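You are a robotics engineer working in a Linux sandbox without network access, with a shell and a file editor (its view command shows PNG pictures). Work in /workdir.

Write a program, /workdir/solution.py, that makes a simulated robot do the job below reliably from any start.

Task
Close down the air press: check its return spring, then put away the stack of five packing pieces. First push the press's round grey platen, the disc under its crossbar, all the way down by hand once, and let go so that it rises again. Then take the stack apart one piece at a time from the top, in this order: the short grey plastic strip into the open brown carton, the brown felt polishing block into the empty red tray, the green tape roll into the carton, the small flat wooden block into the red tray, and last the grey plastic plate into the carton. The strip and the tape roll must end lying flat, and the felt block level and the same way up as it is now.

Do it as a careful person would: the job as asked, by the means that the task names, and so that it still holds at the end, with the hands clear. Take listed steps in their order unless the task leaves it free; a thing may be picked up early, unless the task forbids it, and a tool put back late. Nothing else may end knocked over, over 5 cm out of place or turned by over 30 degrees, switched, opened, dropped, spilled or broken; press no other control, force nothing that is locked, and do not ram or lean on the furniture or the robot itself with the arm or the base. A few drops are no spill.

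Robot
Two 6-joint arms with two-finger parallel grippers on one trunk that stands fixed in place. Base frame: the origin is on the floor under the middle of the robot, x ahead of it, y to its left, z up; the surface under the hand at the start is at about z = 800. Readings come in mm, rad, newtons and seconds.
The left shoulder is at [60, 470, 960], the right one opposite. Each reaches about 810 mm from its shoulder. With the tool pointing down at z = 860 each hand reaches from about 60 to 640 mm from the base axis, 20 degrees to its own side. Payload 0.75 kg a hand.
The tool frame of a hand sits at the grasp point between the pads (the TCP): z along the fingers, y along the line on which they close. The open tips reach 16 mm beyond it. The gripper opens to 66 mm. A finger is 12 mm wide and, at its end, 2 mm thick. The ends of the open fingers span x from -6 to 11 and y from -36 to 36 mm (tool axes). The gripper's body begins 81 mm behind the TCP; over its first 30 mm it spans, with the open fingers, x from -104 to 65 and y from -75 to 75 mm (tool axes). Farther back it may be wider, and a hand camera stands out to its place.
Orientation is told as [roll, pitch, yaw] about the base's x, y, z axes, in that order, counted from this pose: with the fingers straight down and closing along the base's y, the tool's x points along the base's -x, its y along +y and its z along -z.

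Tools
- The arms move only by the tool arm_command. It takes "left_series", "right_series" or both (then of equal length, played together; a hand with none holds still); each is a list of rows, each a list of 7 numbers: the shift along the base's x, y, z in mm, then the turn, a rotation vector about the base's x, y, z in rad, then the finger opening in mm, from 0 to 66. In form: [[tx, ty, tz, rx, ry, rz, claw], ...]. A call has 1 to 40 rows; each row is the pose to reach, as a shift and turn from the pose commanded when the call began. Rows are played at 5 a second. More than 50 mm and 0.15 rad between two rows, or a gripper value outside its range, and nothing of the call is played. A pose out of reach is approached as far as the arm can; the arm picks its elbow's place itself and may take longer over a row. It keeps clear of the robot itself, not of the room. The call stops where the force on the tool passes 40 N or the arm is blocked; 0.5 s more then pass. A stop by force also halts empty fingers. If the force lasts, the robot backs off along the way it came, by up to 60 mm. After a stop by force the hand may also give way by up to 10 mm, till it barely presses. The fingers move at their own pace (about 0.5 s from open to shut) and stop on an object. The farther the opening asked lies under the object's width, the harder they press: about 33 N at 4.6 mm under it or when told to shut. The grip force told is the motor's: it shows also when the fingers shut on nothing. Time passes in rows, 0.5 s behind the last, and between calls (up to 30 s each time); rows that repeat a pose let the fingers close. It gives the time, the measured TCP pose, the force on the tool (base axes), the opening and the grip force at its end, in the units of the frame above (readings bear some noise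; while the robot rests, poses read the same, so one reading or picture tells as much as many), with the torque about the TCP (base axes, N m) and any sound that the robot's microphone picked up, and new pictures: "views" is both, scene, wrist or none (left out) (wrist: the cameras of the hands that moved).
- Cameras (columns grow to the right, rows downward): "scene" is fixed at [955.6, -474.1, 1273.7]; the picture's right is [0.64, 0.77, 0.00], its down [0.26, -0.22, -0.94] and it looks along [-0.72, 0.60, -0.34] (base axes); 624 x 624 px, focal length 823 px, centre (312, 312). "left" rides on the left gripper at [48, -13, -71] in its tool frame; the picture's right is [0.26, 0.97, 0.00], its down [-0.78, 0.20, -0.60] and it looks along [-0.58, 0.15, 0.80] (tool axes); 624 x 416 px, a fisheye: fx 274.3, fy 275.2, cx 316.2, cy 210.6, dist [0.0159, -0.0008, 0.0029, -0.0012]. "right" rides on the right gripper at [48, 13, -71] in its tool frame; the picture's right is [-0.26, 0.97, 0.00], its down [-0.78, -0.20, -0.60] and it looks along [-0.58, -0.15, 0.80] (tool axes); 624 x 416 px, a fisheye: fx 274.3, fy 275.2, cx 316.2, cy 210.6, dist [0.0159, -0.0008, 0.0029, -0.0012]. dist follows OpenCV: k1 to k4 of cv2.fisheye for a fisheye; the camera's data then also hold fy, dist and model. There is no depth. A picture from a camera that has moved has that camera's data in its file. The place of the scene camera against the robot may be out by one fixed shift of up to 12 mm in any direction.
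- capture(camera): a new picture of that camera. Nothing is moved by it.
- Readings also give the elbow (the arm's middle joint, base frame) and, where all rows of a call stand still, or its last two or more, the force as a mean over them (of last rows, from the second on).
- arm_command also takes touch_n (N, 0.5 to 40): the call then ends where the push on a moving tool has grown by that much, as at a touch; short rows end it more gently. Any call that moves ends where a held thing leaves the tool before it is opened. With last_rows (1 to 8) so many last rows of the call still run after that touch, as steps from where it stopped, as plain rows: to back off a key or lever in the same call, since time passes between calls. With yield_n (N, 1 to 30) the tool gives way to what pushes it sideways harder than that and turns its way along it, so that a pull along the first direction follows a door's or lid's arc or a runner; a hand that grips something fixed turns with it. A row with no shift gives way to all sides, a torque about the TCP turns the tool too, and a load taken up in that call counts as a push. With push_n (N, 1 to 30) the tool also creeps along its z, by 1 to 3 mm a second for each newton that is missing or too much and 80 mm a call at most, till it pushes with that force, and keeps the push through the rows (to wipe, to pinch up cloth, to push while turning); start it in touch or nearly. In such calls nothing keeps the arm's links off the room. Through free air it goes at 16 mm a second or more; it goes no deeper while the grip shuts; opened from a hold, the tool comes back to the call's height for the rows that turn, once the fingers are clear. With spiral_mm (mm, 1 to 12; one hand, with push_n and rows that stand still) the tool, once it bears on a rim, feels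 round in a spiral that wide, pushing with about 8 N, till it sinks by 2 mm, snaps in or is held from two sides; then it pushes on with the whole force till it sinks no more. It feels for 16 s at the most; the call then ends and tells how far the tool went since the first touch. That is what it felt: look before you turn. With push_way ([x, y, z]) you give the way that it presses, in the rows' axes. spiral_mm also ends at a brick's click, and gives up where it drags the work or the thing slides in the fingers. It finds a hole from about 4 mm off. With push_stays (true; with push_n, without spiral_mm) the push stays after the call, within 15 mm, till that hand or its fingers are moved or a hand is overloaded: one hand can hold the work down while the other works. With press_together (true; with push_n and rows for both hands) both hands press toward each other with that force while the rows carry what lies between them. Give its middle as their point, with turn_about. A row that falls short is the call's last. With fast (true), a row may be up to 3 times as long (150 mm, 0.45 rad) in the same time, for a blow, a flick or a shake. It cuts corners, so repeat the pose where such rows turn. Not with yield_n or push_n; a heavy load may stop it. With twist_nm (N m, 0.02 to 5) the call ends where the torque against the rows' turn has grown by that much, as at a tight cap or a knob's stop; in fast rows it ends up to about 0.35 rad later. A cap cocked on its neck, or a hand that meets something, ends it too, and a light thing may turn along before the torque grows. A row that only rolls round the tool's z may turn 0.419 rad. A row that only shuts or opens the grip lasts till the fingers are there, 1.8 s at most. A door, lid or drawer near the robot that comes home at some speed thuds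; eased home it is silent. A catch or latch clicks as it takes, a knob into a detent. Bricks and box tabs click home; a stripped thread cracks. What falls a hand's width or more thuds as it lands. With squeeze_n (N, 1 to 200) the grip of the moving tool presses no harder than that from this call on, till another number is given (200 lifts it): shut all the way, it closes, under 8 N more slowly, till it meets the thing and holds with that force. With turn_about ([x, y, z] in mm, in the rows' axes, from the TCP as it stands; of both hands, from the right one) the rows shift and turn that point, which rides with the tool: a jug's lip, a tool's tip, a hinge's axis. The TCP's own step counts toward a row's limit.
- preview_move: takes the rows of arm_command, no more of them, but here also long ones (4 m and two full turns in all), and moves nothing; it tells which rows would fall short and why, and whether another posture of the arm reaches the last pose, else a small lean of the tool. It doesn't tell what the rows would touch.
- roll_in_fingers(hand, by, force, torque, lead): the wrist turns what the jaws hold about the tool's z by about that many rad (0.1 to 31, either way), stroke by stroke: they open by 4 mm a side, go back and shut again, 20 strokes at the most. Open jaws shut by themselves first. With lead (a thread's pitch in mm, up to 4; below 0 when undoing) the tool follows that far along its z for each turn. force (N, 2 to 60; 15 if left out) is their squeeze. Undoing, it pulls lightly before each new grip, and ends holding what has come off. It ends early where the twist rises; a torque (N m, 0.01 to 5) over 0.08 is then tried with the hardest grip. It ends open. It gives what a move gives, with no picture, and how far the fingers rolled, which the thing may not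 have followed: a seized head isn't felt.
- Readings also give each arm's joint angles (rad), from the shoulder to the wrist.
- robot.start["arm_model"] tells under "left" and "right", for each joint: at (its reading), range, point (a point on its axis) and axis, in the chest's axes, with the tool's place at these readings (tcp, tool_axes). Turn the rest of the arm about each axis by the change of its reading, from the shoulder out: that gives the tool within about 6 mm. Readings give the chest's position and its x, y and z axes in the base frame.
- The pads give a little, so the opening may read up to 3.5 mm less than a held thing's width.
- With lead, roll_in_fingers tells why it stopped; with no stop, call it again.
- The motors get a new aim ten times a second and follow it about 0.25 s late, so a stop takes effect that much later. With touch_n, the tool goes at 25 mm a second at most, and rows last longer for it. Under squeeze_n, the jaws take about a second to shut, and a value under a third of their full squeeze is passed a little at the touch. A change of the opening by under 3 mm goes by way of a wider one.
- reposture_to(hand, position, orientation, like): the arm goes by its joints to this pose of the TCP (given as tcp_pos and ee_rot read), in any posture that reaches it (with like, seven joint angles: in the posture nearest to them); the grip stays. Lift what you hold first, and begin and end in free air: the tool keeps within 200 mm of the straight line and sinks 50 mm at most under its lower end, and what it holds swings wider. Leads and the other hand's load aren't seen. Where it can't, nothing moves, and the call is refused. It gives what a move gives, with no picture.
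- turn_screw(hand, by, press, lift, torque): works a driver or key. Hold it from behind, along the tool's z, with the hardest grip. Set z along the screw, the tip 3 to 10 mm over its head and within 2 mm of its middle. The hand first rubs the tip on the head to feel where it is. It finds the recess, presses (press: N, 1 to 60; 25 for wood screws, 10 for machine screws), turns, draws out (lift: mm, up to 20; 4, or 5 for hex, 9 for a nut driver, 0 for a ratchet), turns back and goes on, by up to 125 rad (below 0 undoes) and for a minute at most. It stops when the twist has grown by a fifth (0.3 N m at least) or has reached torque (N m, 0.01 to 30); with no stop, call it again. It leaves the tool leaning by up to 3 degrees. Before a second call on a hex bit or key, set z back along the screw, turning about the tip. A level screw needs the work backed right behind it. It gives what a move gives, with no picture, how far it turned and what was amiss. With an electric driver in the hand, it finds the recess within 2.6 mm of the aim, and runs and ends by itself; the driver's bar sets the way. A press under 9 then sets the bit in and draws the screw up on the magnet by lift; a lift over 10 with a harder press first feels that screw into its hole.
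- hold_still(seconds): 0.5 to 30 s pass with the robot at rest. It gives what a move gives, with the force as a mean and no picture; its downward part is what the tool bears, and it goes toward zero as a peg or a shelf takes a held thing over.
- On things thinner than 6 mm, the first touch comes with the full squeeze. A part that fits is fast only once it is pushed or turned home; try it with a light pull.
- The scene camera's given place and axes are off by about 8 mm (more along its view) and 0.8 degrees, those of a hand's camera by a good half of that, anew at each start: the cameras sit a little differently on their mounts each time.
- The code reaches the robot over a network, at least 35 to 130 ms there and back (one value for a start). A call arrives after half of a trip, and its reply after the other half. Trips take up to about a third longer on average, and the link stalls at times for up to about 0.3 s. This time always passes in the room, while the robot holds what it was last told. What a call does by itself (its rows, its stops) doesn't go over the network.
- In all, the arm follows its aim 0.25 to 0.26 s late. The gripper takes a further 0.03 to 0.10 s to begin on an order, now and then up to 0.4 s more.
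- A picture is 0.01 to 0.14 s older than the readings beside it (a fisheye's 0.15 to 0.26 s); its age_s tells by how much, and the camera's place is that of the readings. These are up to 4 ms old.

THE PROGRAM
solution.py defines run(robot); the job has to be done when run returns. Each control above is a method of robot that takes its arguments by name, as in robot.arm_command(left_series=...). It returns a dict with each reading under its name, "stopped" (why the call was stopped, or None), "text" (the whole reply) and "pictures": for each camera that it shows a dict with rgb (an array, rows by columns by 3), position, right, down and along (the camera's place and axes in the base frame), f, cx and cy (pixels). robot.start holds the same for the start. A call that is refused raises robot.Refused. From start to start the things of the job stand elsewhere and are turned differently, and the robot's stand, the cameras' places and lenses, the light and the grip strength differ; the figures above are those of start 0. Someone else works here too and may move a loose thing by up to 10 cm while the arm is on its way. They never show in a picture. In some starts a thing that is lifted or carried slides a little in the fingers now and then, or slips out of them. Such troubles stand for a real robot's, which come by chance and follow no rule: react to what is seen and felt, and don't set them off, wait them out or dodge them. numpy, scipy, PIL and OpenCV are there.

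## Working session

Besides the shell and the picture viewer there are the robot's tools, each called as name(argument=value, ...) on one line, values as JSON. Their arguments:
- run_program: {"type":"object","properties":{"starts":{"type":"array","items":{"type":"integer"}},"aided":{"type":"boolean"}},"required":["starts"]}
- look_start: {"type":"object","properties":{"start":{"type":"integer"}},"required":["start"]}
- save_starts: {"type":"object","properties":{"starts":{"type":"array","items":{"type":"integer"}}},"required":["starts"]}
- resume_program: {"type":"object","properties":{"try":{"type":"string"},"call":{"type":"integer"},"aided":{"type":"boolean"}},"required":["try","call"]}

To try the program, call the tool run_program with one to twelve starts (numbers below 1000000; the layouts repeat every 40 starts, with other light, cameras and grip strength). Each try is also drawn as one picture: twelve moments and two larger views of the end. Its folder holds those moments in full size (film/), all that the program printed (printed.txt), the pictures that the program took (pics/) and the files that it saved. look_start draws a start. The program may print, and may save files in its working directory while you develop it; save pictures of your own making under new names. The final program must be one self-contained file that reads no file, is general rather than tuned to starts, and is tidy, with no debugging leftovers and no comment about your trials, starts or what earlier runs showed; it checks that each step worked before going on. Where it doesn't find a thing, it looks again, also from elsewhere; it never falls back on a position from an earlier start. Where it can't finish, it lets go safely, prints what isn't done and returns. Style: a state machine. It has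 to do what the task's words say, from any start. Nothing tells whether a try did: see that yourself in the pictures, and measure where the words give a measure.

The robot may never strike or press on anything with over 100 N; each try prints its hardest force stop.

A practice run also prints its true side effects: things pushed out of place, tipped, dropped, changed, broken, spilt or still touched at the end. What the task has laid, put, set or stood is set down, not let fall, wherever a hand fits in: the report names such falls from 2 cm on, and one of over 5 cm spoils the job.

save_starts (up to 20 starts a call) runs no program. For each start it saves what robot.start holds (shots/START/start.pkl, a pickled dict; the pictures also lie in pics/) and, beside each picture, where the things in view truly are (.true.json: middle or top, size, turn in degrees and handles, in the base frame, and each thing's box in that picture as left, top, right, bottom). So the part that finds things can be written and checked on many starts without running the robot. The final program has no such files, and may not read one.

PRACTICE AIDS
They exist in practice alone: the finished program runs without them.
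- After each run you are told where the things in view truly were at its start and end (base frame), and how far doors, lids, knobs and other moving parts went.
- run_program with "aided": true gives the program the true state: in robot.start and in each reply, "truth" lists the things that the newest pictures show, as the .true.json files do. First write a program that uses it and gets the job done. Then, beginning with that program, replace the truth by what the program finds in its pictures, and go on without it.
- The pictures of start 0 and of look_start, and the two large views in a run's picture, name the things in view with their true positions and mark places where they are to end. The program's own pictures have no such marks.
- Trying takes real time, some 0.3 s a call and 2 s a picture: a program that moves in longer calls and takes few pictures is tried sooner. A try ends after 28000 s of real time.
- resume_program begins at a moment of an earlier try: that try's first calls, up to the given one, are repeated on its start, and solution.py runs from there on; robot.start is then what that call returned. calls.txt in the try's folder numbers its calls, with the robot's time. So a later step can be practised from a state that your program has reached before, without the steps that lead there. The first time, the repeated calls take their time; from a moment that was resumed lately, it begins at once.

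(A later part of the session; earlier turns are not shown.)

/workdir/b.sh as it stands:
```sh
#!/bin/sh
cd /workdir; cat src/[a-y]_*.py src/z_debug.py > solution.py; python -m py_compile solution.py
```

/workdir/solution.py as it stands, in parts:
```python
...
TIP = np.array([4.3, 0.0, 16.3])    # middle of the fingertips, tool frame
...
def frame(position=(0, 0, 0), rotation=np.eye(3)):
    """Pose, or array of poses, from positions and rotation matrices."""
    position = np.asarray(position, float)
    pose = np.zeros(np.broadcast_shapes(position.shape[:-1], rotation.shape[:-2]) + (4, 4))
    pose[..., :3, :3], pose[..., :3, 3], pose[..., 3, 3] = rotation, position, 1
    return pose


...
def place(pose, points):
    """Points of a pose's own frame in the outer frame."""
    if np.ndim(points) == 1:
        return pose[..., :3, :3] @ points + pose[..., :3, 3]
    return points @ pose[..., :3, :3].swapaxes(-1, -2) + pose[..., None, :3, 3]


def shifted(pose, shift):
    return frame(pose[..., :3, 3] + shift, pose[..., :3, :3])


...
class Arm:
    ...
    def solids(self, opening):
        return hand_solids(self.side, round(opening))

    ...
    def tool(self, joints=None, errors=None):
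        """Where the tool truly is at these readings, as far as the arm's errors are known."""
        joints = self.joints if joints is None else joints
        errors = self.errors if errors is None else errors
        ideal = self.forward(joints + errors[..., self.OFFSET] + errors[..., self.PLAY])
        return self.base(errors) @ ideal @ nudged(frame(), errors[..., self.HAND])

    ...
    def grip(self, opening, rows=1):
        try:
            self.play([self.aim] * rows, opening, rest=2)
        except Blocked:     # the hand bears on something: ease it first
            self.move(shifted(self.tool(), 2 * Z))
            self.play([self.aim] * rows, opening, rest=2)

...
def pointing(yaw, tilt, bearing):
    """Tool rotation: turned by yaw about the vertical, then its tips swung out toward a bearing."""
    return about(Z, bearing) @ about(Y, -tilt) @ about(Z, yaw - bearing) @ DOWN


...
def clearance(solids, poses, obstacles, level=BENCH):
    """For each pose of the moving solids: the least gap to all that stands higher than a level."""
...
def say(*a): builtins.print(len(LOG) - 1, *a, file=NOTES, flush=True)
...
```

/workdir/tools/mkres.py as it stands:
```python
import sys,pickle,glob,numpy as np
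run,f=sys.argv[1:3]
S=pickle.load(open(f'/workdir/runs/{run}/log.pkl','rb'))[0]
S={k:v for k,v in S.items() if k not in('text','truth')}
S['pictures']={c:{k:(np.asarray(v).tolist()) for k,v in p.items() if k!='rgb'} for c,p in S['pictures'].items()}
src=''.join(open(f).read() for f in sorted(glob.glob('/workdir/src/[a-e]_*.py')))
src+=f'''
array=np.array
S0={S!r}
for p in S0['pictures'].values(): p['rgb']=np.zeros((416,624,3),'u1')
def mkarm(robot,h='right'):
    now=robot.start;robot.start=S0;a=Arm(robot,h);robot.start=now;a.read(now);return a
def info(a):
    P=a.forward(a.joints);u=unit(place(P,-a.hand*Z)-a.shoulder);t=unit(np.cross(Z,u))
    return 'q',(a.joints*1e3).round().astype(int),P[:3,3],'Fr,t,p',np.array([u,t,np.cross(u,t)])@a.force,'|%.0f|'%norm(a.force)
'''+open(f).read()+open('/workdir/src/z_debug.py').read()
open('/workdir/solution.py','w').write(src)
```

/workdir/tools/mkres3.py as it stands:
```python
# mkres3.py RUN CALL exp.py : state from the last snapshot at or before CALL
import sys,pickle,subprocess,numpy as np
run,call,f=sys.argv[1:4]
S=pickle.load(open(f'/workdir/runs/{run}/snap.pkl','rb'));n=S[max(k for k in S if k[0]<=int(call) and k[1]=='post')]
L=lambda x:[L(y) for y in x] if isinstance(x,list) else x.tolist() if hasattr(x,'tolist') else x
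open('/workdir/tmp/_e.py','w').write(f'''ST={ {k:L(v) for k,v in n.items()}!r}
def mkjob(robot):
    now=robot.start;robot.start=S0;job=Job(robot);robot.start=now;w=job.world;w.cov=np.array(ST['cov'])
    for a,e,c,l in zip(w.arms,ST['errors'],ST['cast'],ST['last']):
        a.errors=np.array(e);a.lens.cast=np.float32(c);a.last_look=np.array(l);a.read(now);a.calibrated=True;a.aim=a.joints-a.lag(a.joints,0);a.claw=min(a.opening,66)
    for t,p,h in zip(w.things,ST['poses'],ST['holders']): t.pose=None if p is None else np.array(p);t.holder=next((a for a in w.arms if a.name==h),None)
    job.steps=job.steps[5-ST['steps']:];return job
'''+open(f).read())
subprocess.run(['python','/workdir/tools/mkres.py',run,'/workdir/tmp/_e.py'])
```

View /workdir/tmp/a.png

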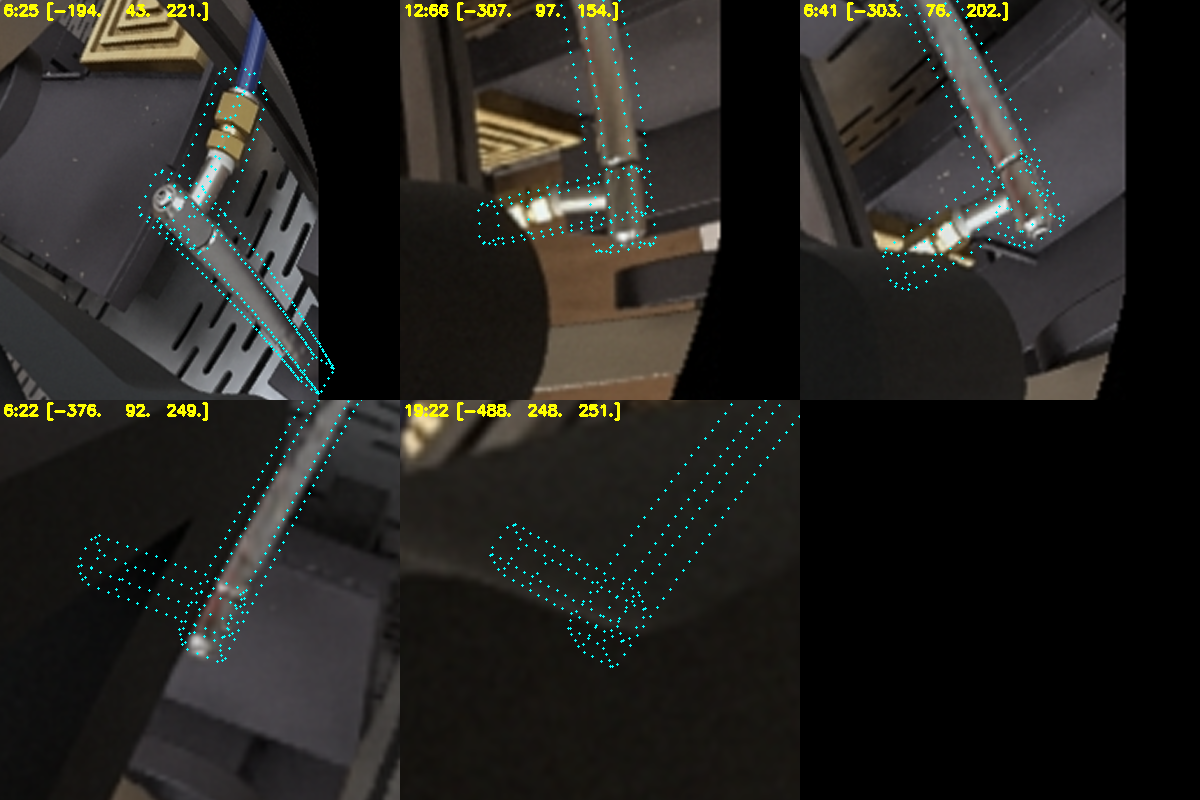

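```bash
cd /workdir && cat > tmp/exp16.py <<'E'
def run(robot):
    job=mkjob(robot);a=job.arms[0];job.arm=a
    top=place(job.press.pose,np.array([-111,16,130.]))
    def do(f,*x,**k):
        try: f(*x,**k);return True
        except Blocked: return False
    do(a.move,shifted(a.tool(),25*Z),10);do(a.move,shifted(a.tool()@frame(-60*Z),25*Z),20)
    R=pointing(0,.35,.5);do(a.move,frame(top+70*Z-R@TIP,R),20);a.grip(0,2)
    for dx,dy in ((0,0),(14,0),(20,-15)):
        P=frame(top+(dx,dy,0)-R@TIP,R)
        do(a.move,shifted(P,25*Z),10,within=3);do(a.move,shifted(P,-20*Z),6)
        say('R tip',dx,dy,place(a.tool(),TIP)-top,a.force);do(a.move,shifted(P,30*Z),12)
    do(a.move,shifted(P,80*Z),15);a.grip(66,2)
    for tilt,Ys,Zs in ((1.15,(-18,),(-80,-88,-96,-104)),(.85,(-18,),(-84,-90,-96)),(1.3,(-18,),(-80,-88,-96,-104))):
      R=pointing(1.0,tilt,1.0)
      def at(y,z): return frame(top-R@np.array([24,y,z]),R)
      do(a.move,shifted(at(-20,-85),90*Z),20)
      for y in Ys:
        for z in Zs:
            do(a.move,shifted(at(y,z),28*Z),10)
            do(a.move,shifted(at(y,z),-20*Z),6);T=a.tool()
            g=sorted((round(float(clearance([hh],T[None],[SN(pose=job.press.pose,body=[b])],800).min()),1),k,j) for k,hh in enumerate(a.solids(66)) for j,b in enumerate(job.press.body))[:3]
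            say('R',tilt,y,z,place(inv(T),top),'short %.1f'%(T[2,3]-at(y,z)[2,3]+20),a.force,g)
            do(a.move,shifted(at(y,z),28*Z),12)
      do(a.move,shifted(a.tool(),60*Z),15)
from types import SimpleNamespace as SN
E
python tools/mkres3.py 035_start9 29 tmp/exp16.py; python -m py_compile solution.py
```

```text
(no output)
```

resume_program(try="035_start9", call=29)

```text
start 9: the program ran to its end; ended at 249 s after 56 calls; force stops 2, the hardest at 47 N; side effects: none; picture: runs/040_start9/film.png
truly, at the start (base frame, mm): press platen middle [651.0, -143.0, 946.0], slid to -0.0 (shut 0.0, open 70.0); short grey plastic strip middle [360.0, -130.0, 882.0], turned -90.0 degrees; coaster carton middle [349.0, 16.0, 822.0], turned -85.0 degrees; felt polishing block middle [360.0, -130.0, 858.0], turned -90.0 degrees; red parts tray middle [328.0, -265.0, 816.0], turned -174.0 degrees; insulating tape middle [360.0, -130.0, 832.0], turned -90.0 degrees; wooden packing piece middle [360.0, -130.0, 819.0], turned -90.0 degrees; grey plastic plate middle [360.0, -130.0, 807.0], turned -90.0 degrees; clamp pad middle [527.0, -234.0, 830.0], slid to -0.0 (shut 0.0, open 30.0); work lamp button middle [454.0, -452.0, 1541.0], slid to -0.0 (shut 0.0, open 4.0); cork pad middle [565.0, 415.0, 811.0], turned -90.0 degrees; grooved pine coaster middle [555.0, 555.0, 806.0], turned -82.0 degrees; cork pad middle [566.0, 413.0, 808.0], turned -93.0 degrees; cork pad middle [565.0, 416.0, 805.0], turned -88.0 degrees; green cork tray middle [565.0, 415.0, 809.0], turned -90.0 degrees
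truly, at the end (base frame, mm): press platen middle [651.0, -143.0, 946.0], slid to -0.0 (shut 0.0, open 70.0); short grey plastic strip middle [360.0, -130.0, 882.0], turned -90.0 degrees; coaster carton middle [349.0, 16.0, 822.0], turned -85.0 degrees; felt polishing block middle [360.0, -130.0, 858.0], turned -90.0 degrees; red parts tray middle [328.0, -265.0, 816.0], turned -174.0 degrees; insulating tape middle [360.0, -130.0, 832.0], turned -90.0 degrees; wooden packing piece middle [360.0, -130.0, 819.0], turned -90.0 degrees; grey plastic plate middle [360.0, -130.0, 807.0], turned -90.0 degrees; pine blank middle [572.0, 147.0, 834.0], turned -88.0 degrees; pine blank middle [571.0, 147.0, 822.0], turned -88.0 degrees; pine blank middle [572.0, 147.0, 810.0], turned -90.0 degrees; clamp pad middle [527.0, -234.0, 830.0], slid to -0.0 (shut 0.0, open 30.0); blue glue dauber middle [690.0, 145.0, 826.0], turned -80.0 degrees; grooved pine coaster middle [669.0, -264.0, 864.0], turned -90.0 degrees; blue parts box middle [570.0, 205.0, 822.0], turned -90.0 degrees; black vacuum lever middle [813.0, 165.0, 883.0], turned to -25.0 degrees (shut -25.0, open 25.0)
truly, parts that move: press platen slides from 0 (shut) to 70 (open) mm: -0 at the start, -0 to -0 on the way, -0 at the end; clamp pad slides from 0 (shut) to 30 (open) mm: -0 at the start, -0 to -0 on the way, -0 at the end; work lamp button slides from 0 (shut) to 4 (open) mm: -0 at the start, -0 to -0 on the way, -0 at the end; tools drawer slides from 0 (shut) to 340 (open) mm: 0 at the start, 0 to 0 on the way, 0 at the end; fittings drawer slides from 0 (shut) to 340 (open) mm: 0 at the start, 0 to 0 on the way, 0 at the end; transfer pusher slides from 0 (shut) to 122 (open) mm: -0 at the start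, -0 to -0 on the way, -0 at the end; black vacuum lever turns from -25 (shut) to 25 (open) degrees: -25 at the start, -25 to -25 on the way, -25 at the end
```

```bash
cd /workdir; d=$(ls -d runs/* | tail -1); grep ' R \|STOP' $d/notes.txt | cut -c1-150
```

```text
6 R tip 0 0 [ 0.6 -0.   7.6] [-0.2  0.2 30.5]
11 R tip 14 0 [ 16.7  -2.9 -12.5] [10.5  4.8 10.8]
14 R tip 20 -15 [ 18.2 -18.4 -23.5] [3.4 3.  6.9]
20 R 1.15 -18 -80 [ 23.4 -16.6 -82.7] short 20.8 [-2.5 -2.2 14.8] [(2.1, 4, 5), (7.8, 5, 5), (8.7, 4, 6)]
23 R 1.15 -18 -88 [ 27.9 -19.5 -85.9] short 27.9 [-21.6 -16.4  28. ] [(5.8, 4, 5), (8.5, 5, 5), (10.6, 2, 5)]
26 R 1.15 -18 -96 [ 36.1 -19.2 -94.6] short 36.3 [-19.7 -12.4  30.7] [(13.1, 5, 5), (13.2, 6, 5), (14.1, 4, 5)]
29 R 1.15 -18 -104 [   4.5  -22.3 -112.4] short -1.7 [ 7.5  7.6 10.6] [(-6.0, 5, 5), (-4.6, 5, 6), (0.2, 4, 5)]
34 R 0.85 -18 -84 [ 25.1 -16.9 -84.2] short 23.6 [-6.  -6.3 24.7] [(2.3, 4, 5), (8.4, 5, 5), (9.3, 4, 6)]
37 STOP stopped in row 9 (right hand): F at 47 N  9
37 R 0.85 -18 -90 [ 28.8 -20.5 -86.5] short 28.4 [-7.1 -4.3  0.3] [(5.9, 4, 5), (9.2, 5, 5), (10.0, 2, 5)]
40 R 0.85 -18 -96 [ 34.8 -16.9 -91.6] short 36.0 [ 5.4  2.1 26.4] [(11.0, 5, 5), (11.5, 6, 5), (12.0, 4, 5)]
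45 R 1.3 -18 -80 [ 22.7 -16.3 -81.9] short 20.5 [-4.1 -1.8 17.1] [(2.0, 4, 5), (8.3, 5, 5), (8.6, 4, 6)]
48 STOP stopped in row 10 (right hand): F at 46 N  10
48 R 1.3 -18 -88 [ 29.2 -19.4 -86. ] short 28.4 [-11.2  -9.1   2.6] [(7.8, 4, 5), (9.2, 5, 5), (11.0, 2, 5)]
51 R 1.3 -18 -96 [ 35.5 -16.5 -95. ] short 36.2 [-5.  -4.5 24.1] [(11.4, 6, 5), (12.4, 6, 6), (13.2, 5, 5)]
54 R 1.3 -18 -104 [  14.7  -21.2 -107.3] short 11.7 [-4.5 -0.5 16.3] [(-5.5, 5, 5), (-0.4, 5, 6), (0.8, 4, 5)]
```

```bash
cd /workdir && ./b.sh && wc -l src/*.py solution.py && cat src/a_geometry.py
```

```text
   264 src/a_geometry.py
   203 src/b_arm.py
   452 src/c_vision.py
   305 src/d_plan.py
   283 src/e_job.py
    57 src/z_debug.py
  1564 solution.py
  3128 total
"""Close down the air press: push its platen down once, then put away the stack.

Lengths are in mm and angles in rad; a pose is a 4 x 4 matrix. One Kalman filter, fed with the
outlines that the hand cameras see, learns where the things are and how far each hand is off its
readings. The state machine at the end of the file (Job) acts on that estimate.
"""
import itertools
from contextlib import suppress
from functools import cache, partial, reduce

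import cv2
import numpy as np
from numpy.linalg import inv, norm
from scipy.spatial import ConvexHull
from scipy.spatial.transform import Rotation

BENCH = 800.0       # height of the work surface
WIDE_OPEN = 66.0    # largest finger opening
TIP = np.array([4.3, 0.0, 16.3])    # middle of the fingertips, tool frame
BAR_ANGLE = 0.681   # direction of the press's crossbar
PLATEN_RADIUS, PLATEN_TOP, PLATEN_STROKE = 32.5, 148.0, 70.0
HOSES = {"blue": [(-110, -20, 124), (-108, -100, 124), (-112, -125, 50)],       # in the press's frame
         "red": [(-14, 40, 278), (-20, 100, 262), (-21, 135, 230), (-21, 143, 60)]}
X, Y, Z = np.eye(3)
RANDOM = np.random.default_rng(0)


# ------------------------------------------------------------------ rigid motions

def frame(position=(0, 0, 0), rotation=np.eye(3)):
    """Pose, or array of poses, from positions and rotation matrices."""
    position = np.asarray(position, float)
    pose = np.zeros(np.broadcast_shapes(position.shape[:-1], rotation.shape[:-2]) + (4, 4))
    pose[..., :3, :3], pose[..., :3, 3], pose[..., 3, 3] = rotation, position, 1
    return pose


def turn(vector):
    """Rotation matrices of rotation vectors."""
    vector = np.array(vector, float)
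    return Rotation.from_rotvec(vector.reshape(-1, 3)).as_matrix().reshape(vector.shape + (3,))


def about(axis, angle):
    return turn(np.multiply.outer(angle, axis))


def place(pose, points):
    """Points of a pose's own frame in the outer frame."""
    if np.ndim(points) == 1:
        return pose[..., :3, :3] @ points + pose[..., :3, 3]
    return points @ pose[..., :3, :3].swapaxes(-1, -2) + pose[..., None, :3, 3]


def shifted(pose, shift):
    return frame(pose[..., :3, 3] + shift, pose[..., :3, :3])


def nudged(pose, twist):
    """The pose shifted by twist[:3] and turned about its own origin by twist[3:]."""
    return frame(pose[..., :3, 3] + twist[..., :3], turn(twist[..., 3:]) @ pose[..., :3, :3])


def twist_between(start, end):
    change = end[..., :3, :3] @ start[..., :3, :3].swapaxes(-1, -2)
    vector = Rotation.from_matrix(change.reshape(-1, 3, 3)).as_rotvec().reshape(change.shape[:-1])
    return np.concatenate([end[..., :3, 3] - start[..., :3, 3], vector], -1)


def heading(pose):
    return np.arctan2(pose[1, 0], pose[0, 0])


def unit(vector):
    return vector / (norm(vector, axis=-1, keepdims=True) + 1e-12)


def ramp(value, zero_at, one_at):
    return np.clip((value - zero_at) / (one_at - zero_at), 0, 1)


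def grid(*axes):
    """Every combination of the given values, as one array per axis."""
    return [values.ravel() for values in np.meshgrid(*axes, indexing="ij")]


def circle(count):
    return np.arange(count) * 2 * np.pi / count


def evolve(guesses, score, mutate, scales, keep, brood):
    """Random search that breeds from the best guesses at shrinking scales; gives the winner."""
    for scale in scales:
        best = guesses[np.argsort(-score(guesses, scale))[:keep]]
        guesses = np.concatenate([best, mutate(np.repeat(best, brood, 0), scale)])
    return guesses[np.argmax(score(guesses, scales[-1]))]


# ------------------------------------------------------------------ shapes

class Solid:
    """A convex body: its face planes and points spread along its edges."""

    def __init__(self, corners, colour=None, step=4.0, creased=False, skip=lambda point: False):
        self.corners, self.colour = np.array(corners, float), colour
        hull = ConvexHull(self.corners)
        self.planes = np.unique(hull.equations.round(6), axis=0)
        samples = []
        for face, neighbours in enumerate(hull.neighbors):
            for corner, other in enumerate(neighbours):
                first, second = hull.equations[[face, other], :3]
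                if other < face or first @ second > 0.9999:
                    continue
                start, end = self.corners[np.delete(hull.simplices[face], corner)]
                count = max(1, round(norm(end - start) / step))
                span = unit(np.cross(first, second)) * norm(end - start) / count
                samples += [(start + (end - start) * (i + 0.5) / count, span, first, second)
                            for i in range(count)]
        samples = [sample for sample in samples if not skip(sample[0])]
        self.points, self.spans, self.first, self.second = np.array(samples).swapaxes(0, 1)
        self.creases = creased & ((self.first * self.second).sum(1) < 0.5)

    def distance(self, points):
        """A lower bound of the distance of points from the body, negative inside."""
        return reduce(np.maximum, (points @ plane[:3] + plane[3] for plane in self.planes))

    def entry(self, eye, rays):
        """After how many times its length each ray from the eye enters the body (inf: never)."""
        slope = rays @ self.planes[:, :3].T
        crossing = -(eye @ self.planes[:, :3].T + self.planes[:, 3]) / np.where(slope == 0, 1e-12, slope)
        enter = np.where(slope < 0, crossing, 0).max(-1)
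        return np.where(enter < np.where(slope >= 0, crossing, np.inf).min(-1), enter, np.inf)


def cuboid(xs, ys, zs):
    return np.array(list(itertools.product(xs, ys, zs)), float)


def slab(length, width, *heights):
    return cuboid((-length / 2, length / 2), (-width / 2, width / 2), heights)


def drum(diameter, *heights, sides=36):
    angle, height = grid(circle(sides), heights)
    return np.c_[diameter / 2 * np.cos(angle), diameter / 2 * np.sin(angle), height]


def hose(radius, *course):
    """Corners of the straight pieces that stand for a hose."""
    knot = slab(2 * radius, 2 * radius, -radius, radius)
    return [np.vstack([knot + start, knot + end]) for start, end in itertools.pairwise(course)]


def finger(side, opening, back):
    """Corners of a finger from its tip to the tool's z = back; it tapers evenly."""
    length = TIP[2] - back
    root = cuboid((-0.8 - 0.353 * length, 9.4 + 0.201 * length), (0.088 * length, 0.455 * length), [back])
    corners = np.vstack([cuboid((-0.8, 9.4), (0, 0.4), [TIP[2]]), root])
    return (corners + Y * opening / 2) * (1, side, 1)


@cache
def hand_solids(arm_side, opening):
    """The two fingers, their carriages, the rail, the motor, the two cameras and the wrist."""
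    parts = [finger(side, opening, -56) for side in (-1, 1)]
    parts += [(cuboid((-20, 16), (4, 27), (-80, -56)) + Y * opening / 2) * (1, side, 1) for side in (-1, 1)]
    parts += [np.vstack([cuboid((-24, 14), (-75, 75), (-99, -81)), cuboid((-12, 5), (-72, 72), [-73])]),
              cuboid((-36, 15), (-20, 20), (-165, -99)),
              slab(15, 17, -7.5, 7.5) @ about(Y, 0.63) + (53.5, -14.5 * arm_side, -78.5),
              cuboid((-22, 55), (-22, 22), (-12, 12)) @ about(Y, -0.44) + (-87, 0, -115),
              cuboid((-30, 30), (-30, 30), (-220, -140))]
    return [Solid(corners, step=100) for corners in parts]


class Thing:
    """Something to be found: the solids that show in pictures, and those that are in the way."""

    def __init__(self, name, looks, body=None, masks=(), plainness=0.55):
        self.name, self.looks, self.body = name, looks, looks if body is None else body
        self.masks = masks      # solids of its own that can hide its outline
        self.plainness = plainness      # share of its outline that a search must find
        self.colour = looks[0].colour
        self.corners = np.vstack([solid.corners for solid in looks])
        self.size = np.ptp(self.corners, axis=0)
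        self.grips = [(side * axis, np.zeros(3), width) for axis, width in zip((X, Y, Z), self.size)
                      for side in (-1, 1) if width < WIDE_OPEN - 5]     # closing axis, middle, width
        self.rests = about(X, [0.0])    # the ways in which it can lie
        self.pose = None        # in the base frame, or in the tool frame of the holder
        self.holder = None
        self.slots = None       # its place in the filter's state

    def top(self):
        return place(self.pose, self.corners)[:, 2].max()

    def bottom(self):
        return place(self.pose, self.corners)[:, 2].min()

    def holds(self, other):
        """Whether the middle of another thing lies inside this one's box."""
        return (abs(place(inv(self.pose), other.pose[:3, 3])) < self.size / 2).all()


def make_block(name, length, width, height, colour):
    return Thing(name, [Solid(slab(length, width, -height / 2, height / 2), colour)])


def make_felt_block():
    sole = Solid(slab(60, 40, -16, -10), "pale")
    back = Solid(np.vstack([slab(59, 39, -10, 12.5), slab(57, 37, 15), slab(52, 32, 16)]), "brown")
    block = Thing("felt block", [back, sole], [Solid(slab(60, 40, -16, 16), "brown")], [sole, back])
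    block.rests = np.concatenate([about(X, circle(4)), about(Y, circle(4)[1::2])])
    return block


def make_tape_roll():
    roll = Thing("tape roll", [Solid(drum(62, -9.5, 9.5), "green")],
                 [Solid(drum(62.5, -9.5, 9.5, sides=18), "green")])
    roll.grips = [(side * axis, 25 * spoke, width) for spoke in drum(2, 0, sides=24)
                  for axis, width in ((spoke, 12), (Z, 19)) for side in (-1, 1)]
    return roll


def make_stack(pieces):
    """The pieces, top one first, as one thing, and the height of each one's middle in it."""
    thickness = np.array([piece.size[2] for piece in pieces])
    heights = thickness.sum() / 2 - np.cumsum(thickness) + thickness / 2
    looks = [Solid(solid.corners + height * Z, solid.colour, 8)
             for piece, height in zip(pieces, heights) for solid in piece.looks]
    looks.sort(key=lambda solid: solid.colour in ("grey", "pale"))      # a telling colour first
    return Thing("stack", looks, masks=looks), heights


def make_container(name, length, width, height, colour):
    half, wall = height / 2, 2.5
    shell = np.vstack([slab(length - 1.8, width - 1.8, -half), slab(length - 0.5, width - 0.5, half)])
    walls = [slab(wall, width, -half, half) + side * X * (length - wall) / 2 for side in (-1, 1)]
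    walls += [slab(length, wall, -half, half) + side * Y * (width - wall) / 2 for side in (-1, 1)]
    floor = Solid(slab(length, width, -half, wall - half), colour, step=200)
    shell = Solid(shell, colour, 5, skip=lambda point: point[2] < 0 and abs(point[:2]).min() < 44)  # labels
    return Thing(name, [shell], [Solid(corners, colour, 6) for corners in walls] + [floor], plainness=0.75)


def make_fingers(opening):
    return Thing("fingers", [Solid(finger(side, opening, -32), "dark", 2, skip=lambda point: point[2] < -31)
                             for side in (-1, 1)])


def make_platen():
    return Thing("platen", [Solid(drum(2 * PLATEN_RADIUS, PLATEN_TOP - 14, PLATEN_TOP), None, creased=True)])


def make_press():
    """The press, about the point of the bench under its ram; its x points away from the operator."""
    bar = Solid(slab(227, 19, 152, 170.5) @ about(Z, BAR_ANGLE).T, None, 6)
    cylinder = Solid(drum(23, 170, 280, sides=16), None, 6)
    pipe = Solid(drum(9.3, 5, 130, sides=12) + (-110.8, 16.4, 0), None, 8)
    parts = [slab(28, 28, 0, 152) + side * np.array([81, 65, 0]) for side in (-1, 1)]
    parts += [slab(14, 14, 170, 178) + (-81, -65, 0), drum(26, 170, 297, sides=6)]
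    parts += hose(6, (-111, 16, 0), (-111, 16, 130))
    parts += hose(5, (-111, 16, 124), *HOSES["blue"]) + hose(5, (0, 0, 278), *HOSES["red"])
    parts += [cuboid((-35, 90), (-160, 45), (0, 60)), cuboid((-165, -35), (-210, 31), (0, 55)),
              cuboid((-146, -15), (225, 450), (0, 48)), cuboid((-142, 60), (-300, -210), (0, 90)),
              cuboid((-190, -130), (-310, -255), (0, 700))]
    return Thing("press", [bar, cylinder, pipe], [bar] + [Solid(corners, step=8) for corners in parts], [bar], 0.68)
```

```bash
cd /workdir && cat src/b_arm.py
```

```text
# ------------------------------------------------------------------ arms

class Setback(Exception):
    """A step did not work out."""


class Blocked(Setback):
    """A move was stopped before its end."""


class Arm:
    """One arm: its kinematics, its learnt errors and moves that make up for joint friction."""

    JOINTS = [0, 1, 3, 4, 5, 6]     # the readings that belong to real joints
    SAG = np.array([0, 14, 8, 0, 0, 0]) * 1e-3          # mean lag of a joint behind its aim
    STICTION = np.array([2, 17, 9, 3, 3, 1]) * 1e-3     # added lag against the way it moves
    STIFFNESS = np.array([100, 180, 215, 45, 60, 18]) * 1e3     # N mm per rad
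    OFFSET, PLAY, BASE, HAND, MOUNT = (slice(i, i + 6) for i in range(0, 30, 6))
    ERROR_SIGMA = np.array([0.02, 0.02, 0.02, 0.04, 0.04, 0.04,
                            0.0012, 0.0015, 0.0015, 0.003, 0.003, 0.003,
                            6, 6, 6, 0.007, 0.007, 0.007,
                            1, 1, 1, 0.008, 0.008, 0.008,
                            4, 4, 4, 0.009, 0.009, 0.009])

    def __init__(self, robot, name):
        self.robot, self.name = robot, name
        model = robot.start["arm_model"][name]
        points = np.array(model["point"])[self.JOINTS]
        self.limits = np.array(model["range"])[self.JOINTS]
        self.shoulder = points[1] + robot.start["chest position"]
        self.side = np.sign(self.shoulder[1])
        self.signs = np.where([1, 0, 0, 1, 0, 1], np.sign(model["axis"][0][2]), 1)
        self.upper, self.fore = norm(points[2] - points[1]), norm(points[4] - points[2])
        self.hand = norm(model["tcp"] - points[4])
        self.crook = np.arccos(unit(points[4] - points[2]) @ unit(points[2] - points[1]))
        self.crook = model["at"][3] - self.crook    # elbow reading at which the arm is straight
        self.errors, self.slots = np.zeros(30), None
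        self.read(robot.start)
        self.stiction, self.load, self.leanings = self.STICTION, 0, 0
        self.aim, self.claw = self.joints - self.lag(self.joints, 0), WIDE_OPEN
        self.calibrated = False
        picture = robot.start["pictures"][name]
        axes = Rotation.from_matrix(np.c_[picture["right"], picture["down"], picture["along"]])
        self.mount = inv(self.forward(self.joints)) @ frame(picture["position"], axes.as_matrix())
        self.lens = Lens(picture)
        self.last_look = self.joints

    def read(self, reply):
        self.joints = np.array(reply[self.name + "_joint angles"])[self.JOINTS]
        self.opening = reply[self.name + "_grip_width"]
        self.force = np.array(reply[self.name + "_ft_force"])
        self.thud = "thud" in str(reply.get("heard"))

    def solids(self, opening):
        return hand_solids(self.side, round(opening))

    def forward(self, joints):
        """Tool pose of an ideal arm at these joint angles."""
        waist, shoulder, elbow, swivel, pitch, roll = np.moveaxis(joints * self.signs, -1, 0)
        upper = about(Z, waist) @ about(Y, shoulder + self.crook)
        fore = about(Z, waist) @ about(Y, shoulder + elbow)
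        tool = fore @ about(Z, swivel) @ about(Y, pitch) @ about(Z, roll)
        return frame(self.shoulder + (self.upper * upper + self.fore * fore + self.hand * tool) @ Z, tool)

    def reach(self, joints):
        """From the shoulder to the wrist."""
        return place(self.forward(joints), -self.hand * Z) - self.shoulder

    def base(self, errors):
        return nudged(frame(self.shoulder), errors[..., self.BASE]) @ frame(-self.shoulder)

    def tool(self, joints=None, errors=None):
        """Where the tool truly is at these readings, as far as the arm's errors are known."""
        joints = self.joints if joints is None else joints
        errors = self.errors if errors is None else errors
        ideal = self.forward(joints + errors[..., self.OFFSET] + errors[..., self.PLAY])
        return self.base(errors) @ ideal @ nudged(frame(), errors[..., self.HAND])

    def solve(self, pose, reserve=6):
        """Readings that bring the tool to a pose, or a reserve short of full reach; and the reach to spare."""
        ideal = inv(self.base(self.errors)) @ pose @ inv(nudged(frame(), self.errors[self.HAND]))
        x, y, z = np.moveaxis(place(ideal, -self.hand * Z) - self.shoulder, -1, 0)
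        spare = self.upper + self.fore - 1 - np.sqrt(x * x + y * y + z * z)
        stretch = self.upper + self.fore - 1 - np.clip(spare, reserve, 500)
        bend = np.arccos((stretch ** 2 - self.upper ** 2 - self.fore ** 2) / (2 * self.upper * self.fore))
        lean = np.arctan2(np.hypot(x, y), z) - np.arctan2(np.sin(bend), self.upper / self.fore + np.cos(bend))
        waist = np.arctan2(y, x)
        wrist = (about(Z, waist) @ about(Y, lean + bend)).swapaxes(-1, -2) @ ideal[..., :3, :3]
        joints = np.stack([waist, lean - self.crook, bend + self.crook,
                           np.arctan2(wrist[..., 1, 2], wrist[..., 0, 2]),
                           np.arccos(np.clip(wrist[..., 2, 2], -1, 1)),
                           np.arctan2(wrist[..., 2, 1], -wrist[..., 2, 0])], -1)
        joints = joints * self.signs - self.errors[self.OFFSET] - self.errors[self.PLAY]
        room = np.minimum(joints - self.limits[:, 0], self.limits[:, 1] - joints).min(-1)
        room = np.minimum(room, joints[..., 4] - 0.2)
        return joints, np.minimum(spare, 300 * (room - 0.04))

    def play(self, aims, claw=None, rest=1, **options):
        """Send joint aims as rows of arm_command."""
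        claw = self.claw if claw is None else float(np.clip(claw, 0, WIDE_OPEN))
        steps = [self.aim]
        for aim in aims:
            gap = twist_between(self.forward(steps[-1]), self.forward(aim))
            count = int(max(norm(gap[:3]) / 45, norm(gap[3:]) / 0.14)) + 1
            steps += list(np.linspace(steps[-1], aim, count + 1)[1:])
        claws = list(np.linspace(self.claw, claw, len(steps))[1:]) + [claw] * rest
        steps = steps[1:] + steps[-1:] * rest
        for first in range(0, len(steps), 40):
            part = slice(first, first + 40)
            rows = np.c_[twist_between(self.forward(self.aim), self.forward(np.array(steps[part]))), claws[part]]
            reply = self.robot.arm_command(**{self.name + "_series": rows.tolist()}, **options)
            self.read(reply)
            self.aim, self.claw = steps[part][-1], claws[part][-1]
            if reply["stopped"]:
                self.aim, self.load, self.leanings = self.joints, 0, 5
                raise Blocked(reply["stopped"])
            if "out of reach" in reply["text"]:
                self.aim = self.joints
                raise Blocked("the hand falls short of its aim")
        return reply

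    def lag(self, joints, way):
        """How far the joints rest off their aims after moving a given way (-1 to 1 for each)."""
        load = np.ones(6)
        load[1] = norm(self.reach(joints)[:2]) / 500
        return load * self.SAG - way * (0.4 + 0.6 * load) * self.stiction

    def follow(self, path, claw=None, retries=2):
        """Move along a path of readings, each aim led by the lag; the miss teaches the friction."""
        start, middle = self.joints, self.lag(self.joints, 0)
        way = way_before = np.clip((start - self.aim - middle) / (self.lag(start, 1) - middle), -1, 1)
        self.aim, self.leanings = start - self.lag(start, way), 0
        aims, anchor = [], start
        for joints in path:
            moving = abs(joints - anchor) > 0.0015
            way, anchor = np.where(moving, np.sign(joints - anchor), way), np.where(moving, joints, anchor)
            if not aims:
                aims.append(0.3 * self.aim + 0.7 * (start - self.lag(start, way)))
            aims.append(joints - self.lag(joints, way))
        try:
            self.play(aims, claw)
        except Blocked as stop:     # near full reach, friction alone can trip the force stop
            if not retries or self.joints[2] - self.crook > 0.9:
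                raise
            return self.follow(path[np.argmin(norm(path - self.joints, axis=1)):], claw, retries - 1)
        miss = self.joints - path[-1]
        overshoot = np.clip(miss * (way - way_before) / 2, -self.STICTION, self.STICTION)
        self.stiction = np.clip(self.stiction - 0.15 * overshoot, 0.3 * self.STICTION, 2 * self.STICTION)
        self.aim = self.aim + 0.6 * (abs(self.joints - start) > 0.003) * miss

    def strain(self, joints, point, force):
        """How far a force on a point of the tool holds the joints off their aims."""
        work = place(self.forward(joints + 1e-5 * np.eye(7, 6, -1)), point) @ force
        return (work[1:] - work[0]) / 1e-5 / self.STIFFNESS

    def lean(self, path, point, loads, sinks):
        """Move along a path of readings while a point of the tool bears the given upward forces."""
        def aim(joints, way, load, drag):
            return (joints - self.lag(joints, way * (1, 0, 0, 1, 1, 1)) - self.strain(joints, point, load * Z)
                    - self.strain(joints, -self.hand * Z, drag))

        self.leanings += 1      # the force read tells the aim: well along the arm, and on average in height
        felt = aim(self.joints, np.zeros(6), self.load, self.force - self.load * Z)
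        stray, along = self.reach(felt) - self.reach(self.aim), unit(self.reach(self.aim))
        stray = along * (along @ stray) + Z * stray[2] / min(self.leanings, 5)
        self.aim = self.solve(shifted(self.tool(self.aim), stray), reserve=0)[0]
        ways = (np.diff([self.joints, *path], axis=0) / 0.002).clip(-1, 1)
        drag = (4 if sinks else -8) * Z     # the friction of shoulder and elbow, as a force on the wrist
        self.play([aim(*row, drag) for row in zip(path, ways, loads)])
        self.load = loads[-1]

    def path_to(self, pose, step, joints=None):
        """Readings that take the tool along a straight line while the wrist joints turn evenly."""
        joints = self.joints if joints is None else joints
        start, end = self.tool(joints), self.solve(pose)[0]
        count = int(max(norm(pose[:3, 3] - start[:3, 3]), 250 * abs(end - joints).max()) / step) + 1
        share = np.linspace(0, 1, count + 1)[1:, None]
        share = (share + 0.5 - 0.5 * np.cos(np.pi * share)) / 2
        turning = self.tool(joints + share * (end - joints))
        path = self.solve(frame(start[:3, 3] + share * (pose - start)[:3, 3], turning[:, :3, :3]))[0]
        path = np.unwrap(np.vstack([joints, path]), axis=0)[1:]
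        return np.clip(path, self.limits[:, 0] + 0.03, self.limits[:, 1] - 0.03)

    def move(self, pose, step=25.0, within=None):
        """Go to a pose at about `step` mm a row; with `within`, correct till it is that near."""
        self.follow(self.path_to(pose, step))
        for _ in range(5 if within else 0):
            if norm(place(self.tool(), TIP) - place(pose, TIP)) < within:
                break
            self.follow(self.path_to(pose, step))

    def grip(self, opening, rows=1):
        try:
            self.play([self.aim] * rows, opening, rest=2)
        except Blocked:     # the hand bears on something: ease it first
            self.move(shifted(self.tool(), 2 * Z))
            self.play([self.aim] * rows, opening, rest=2)

    def photograph(self):
        reply = self.play([self.aim], views="wrist")
        return View(self, reply["pictures"][self.name]["rgb"])
```

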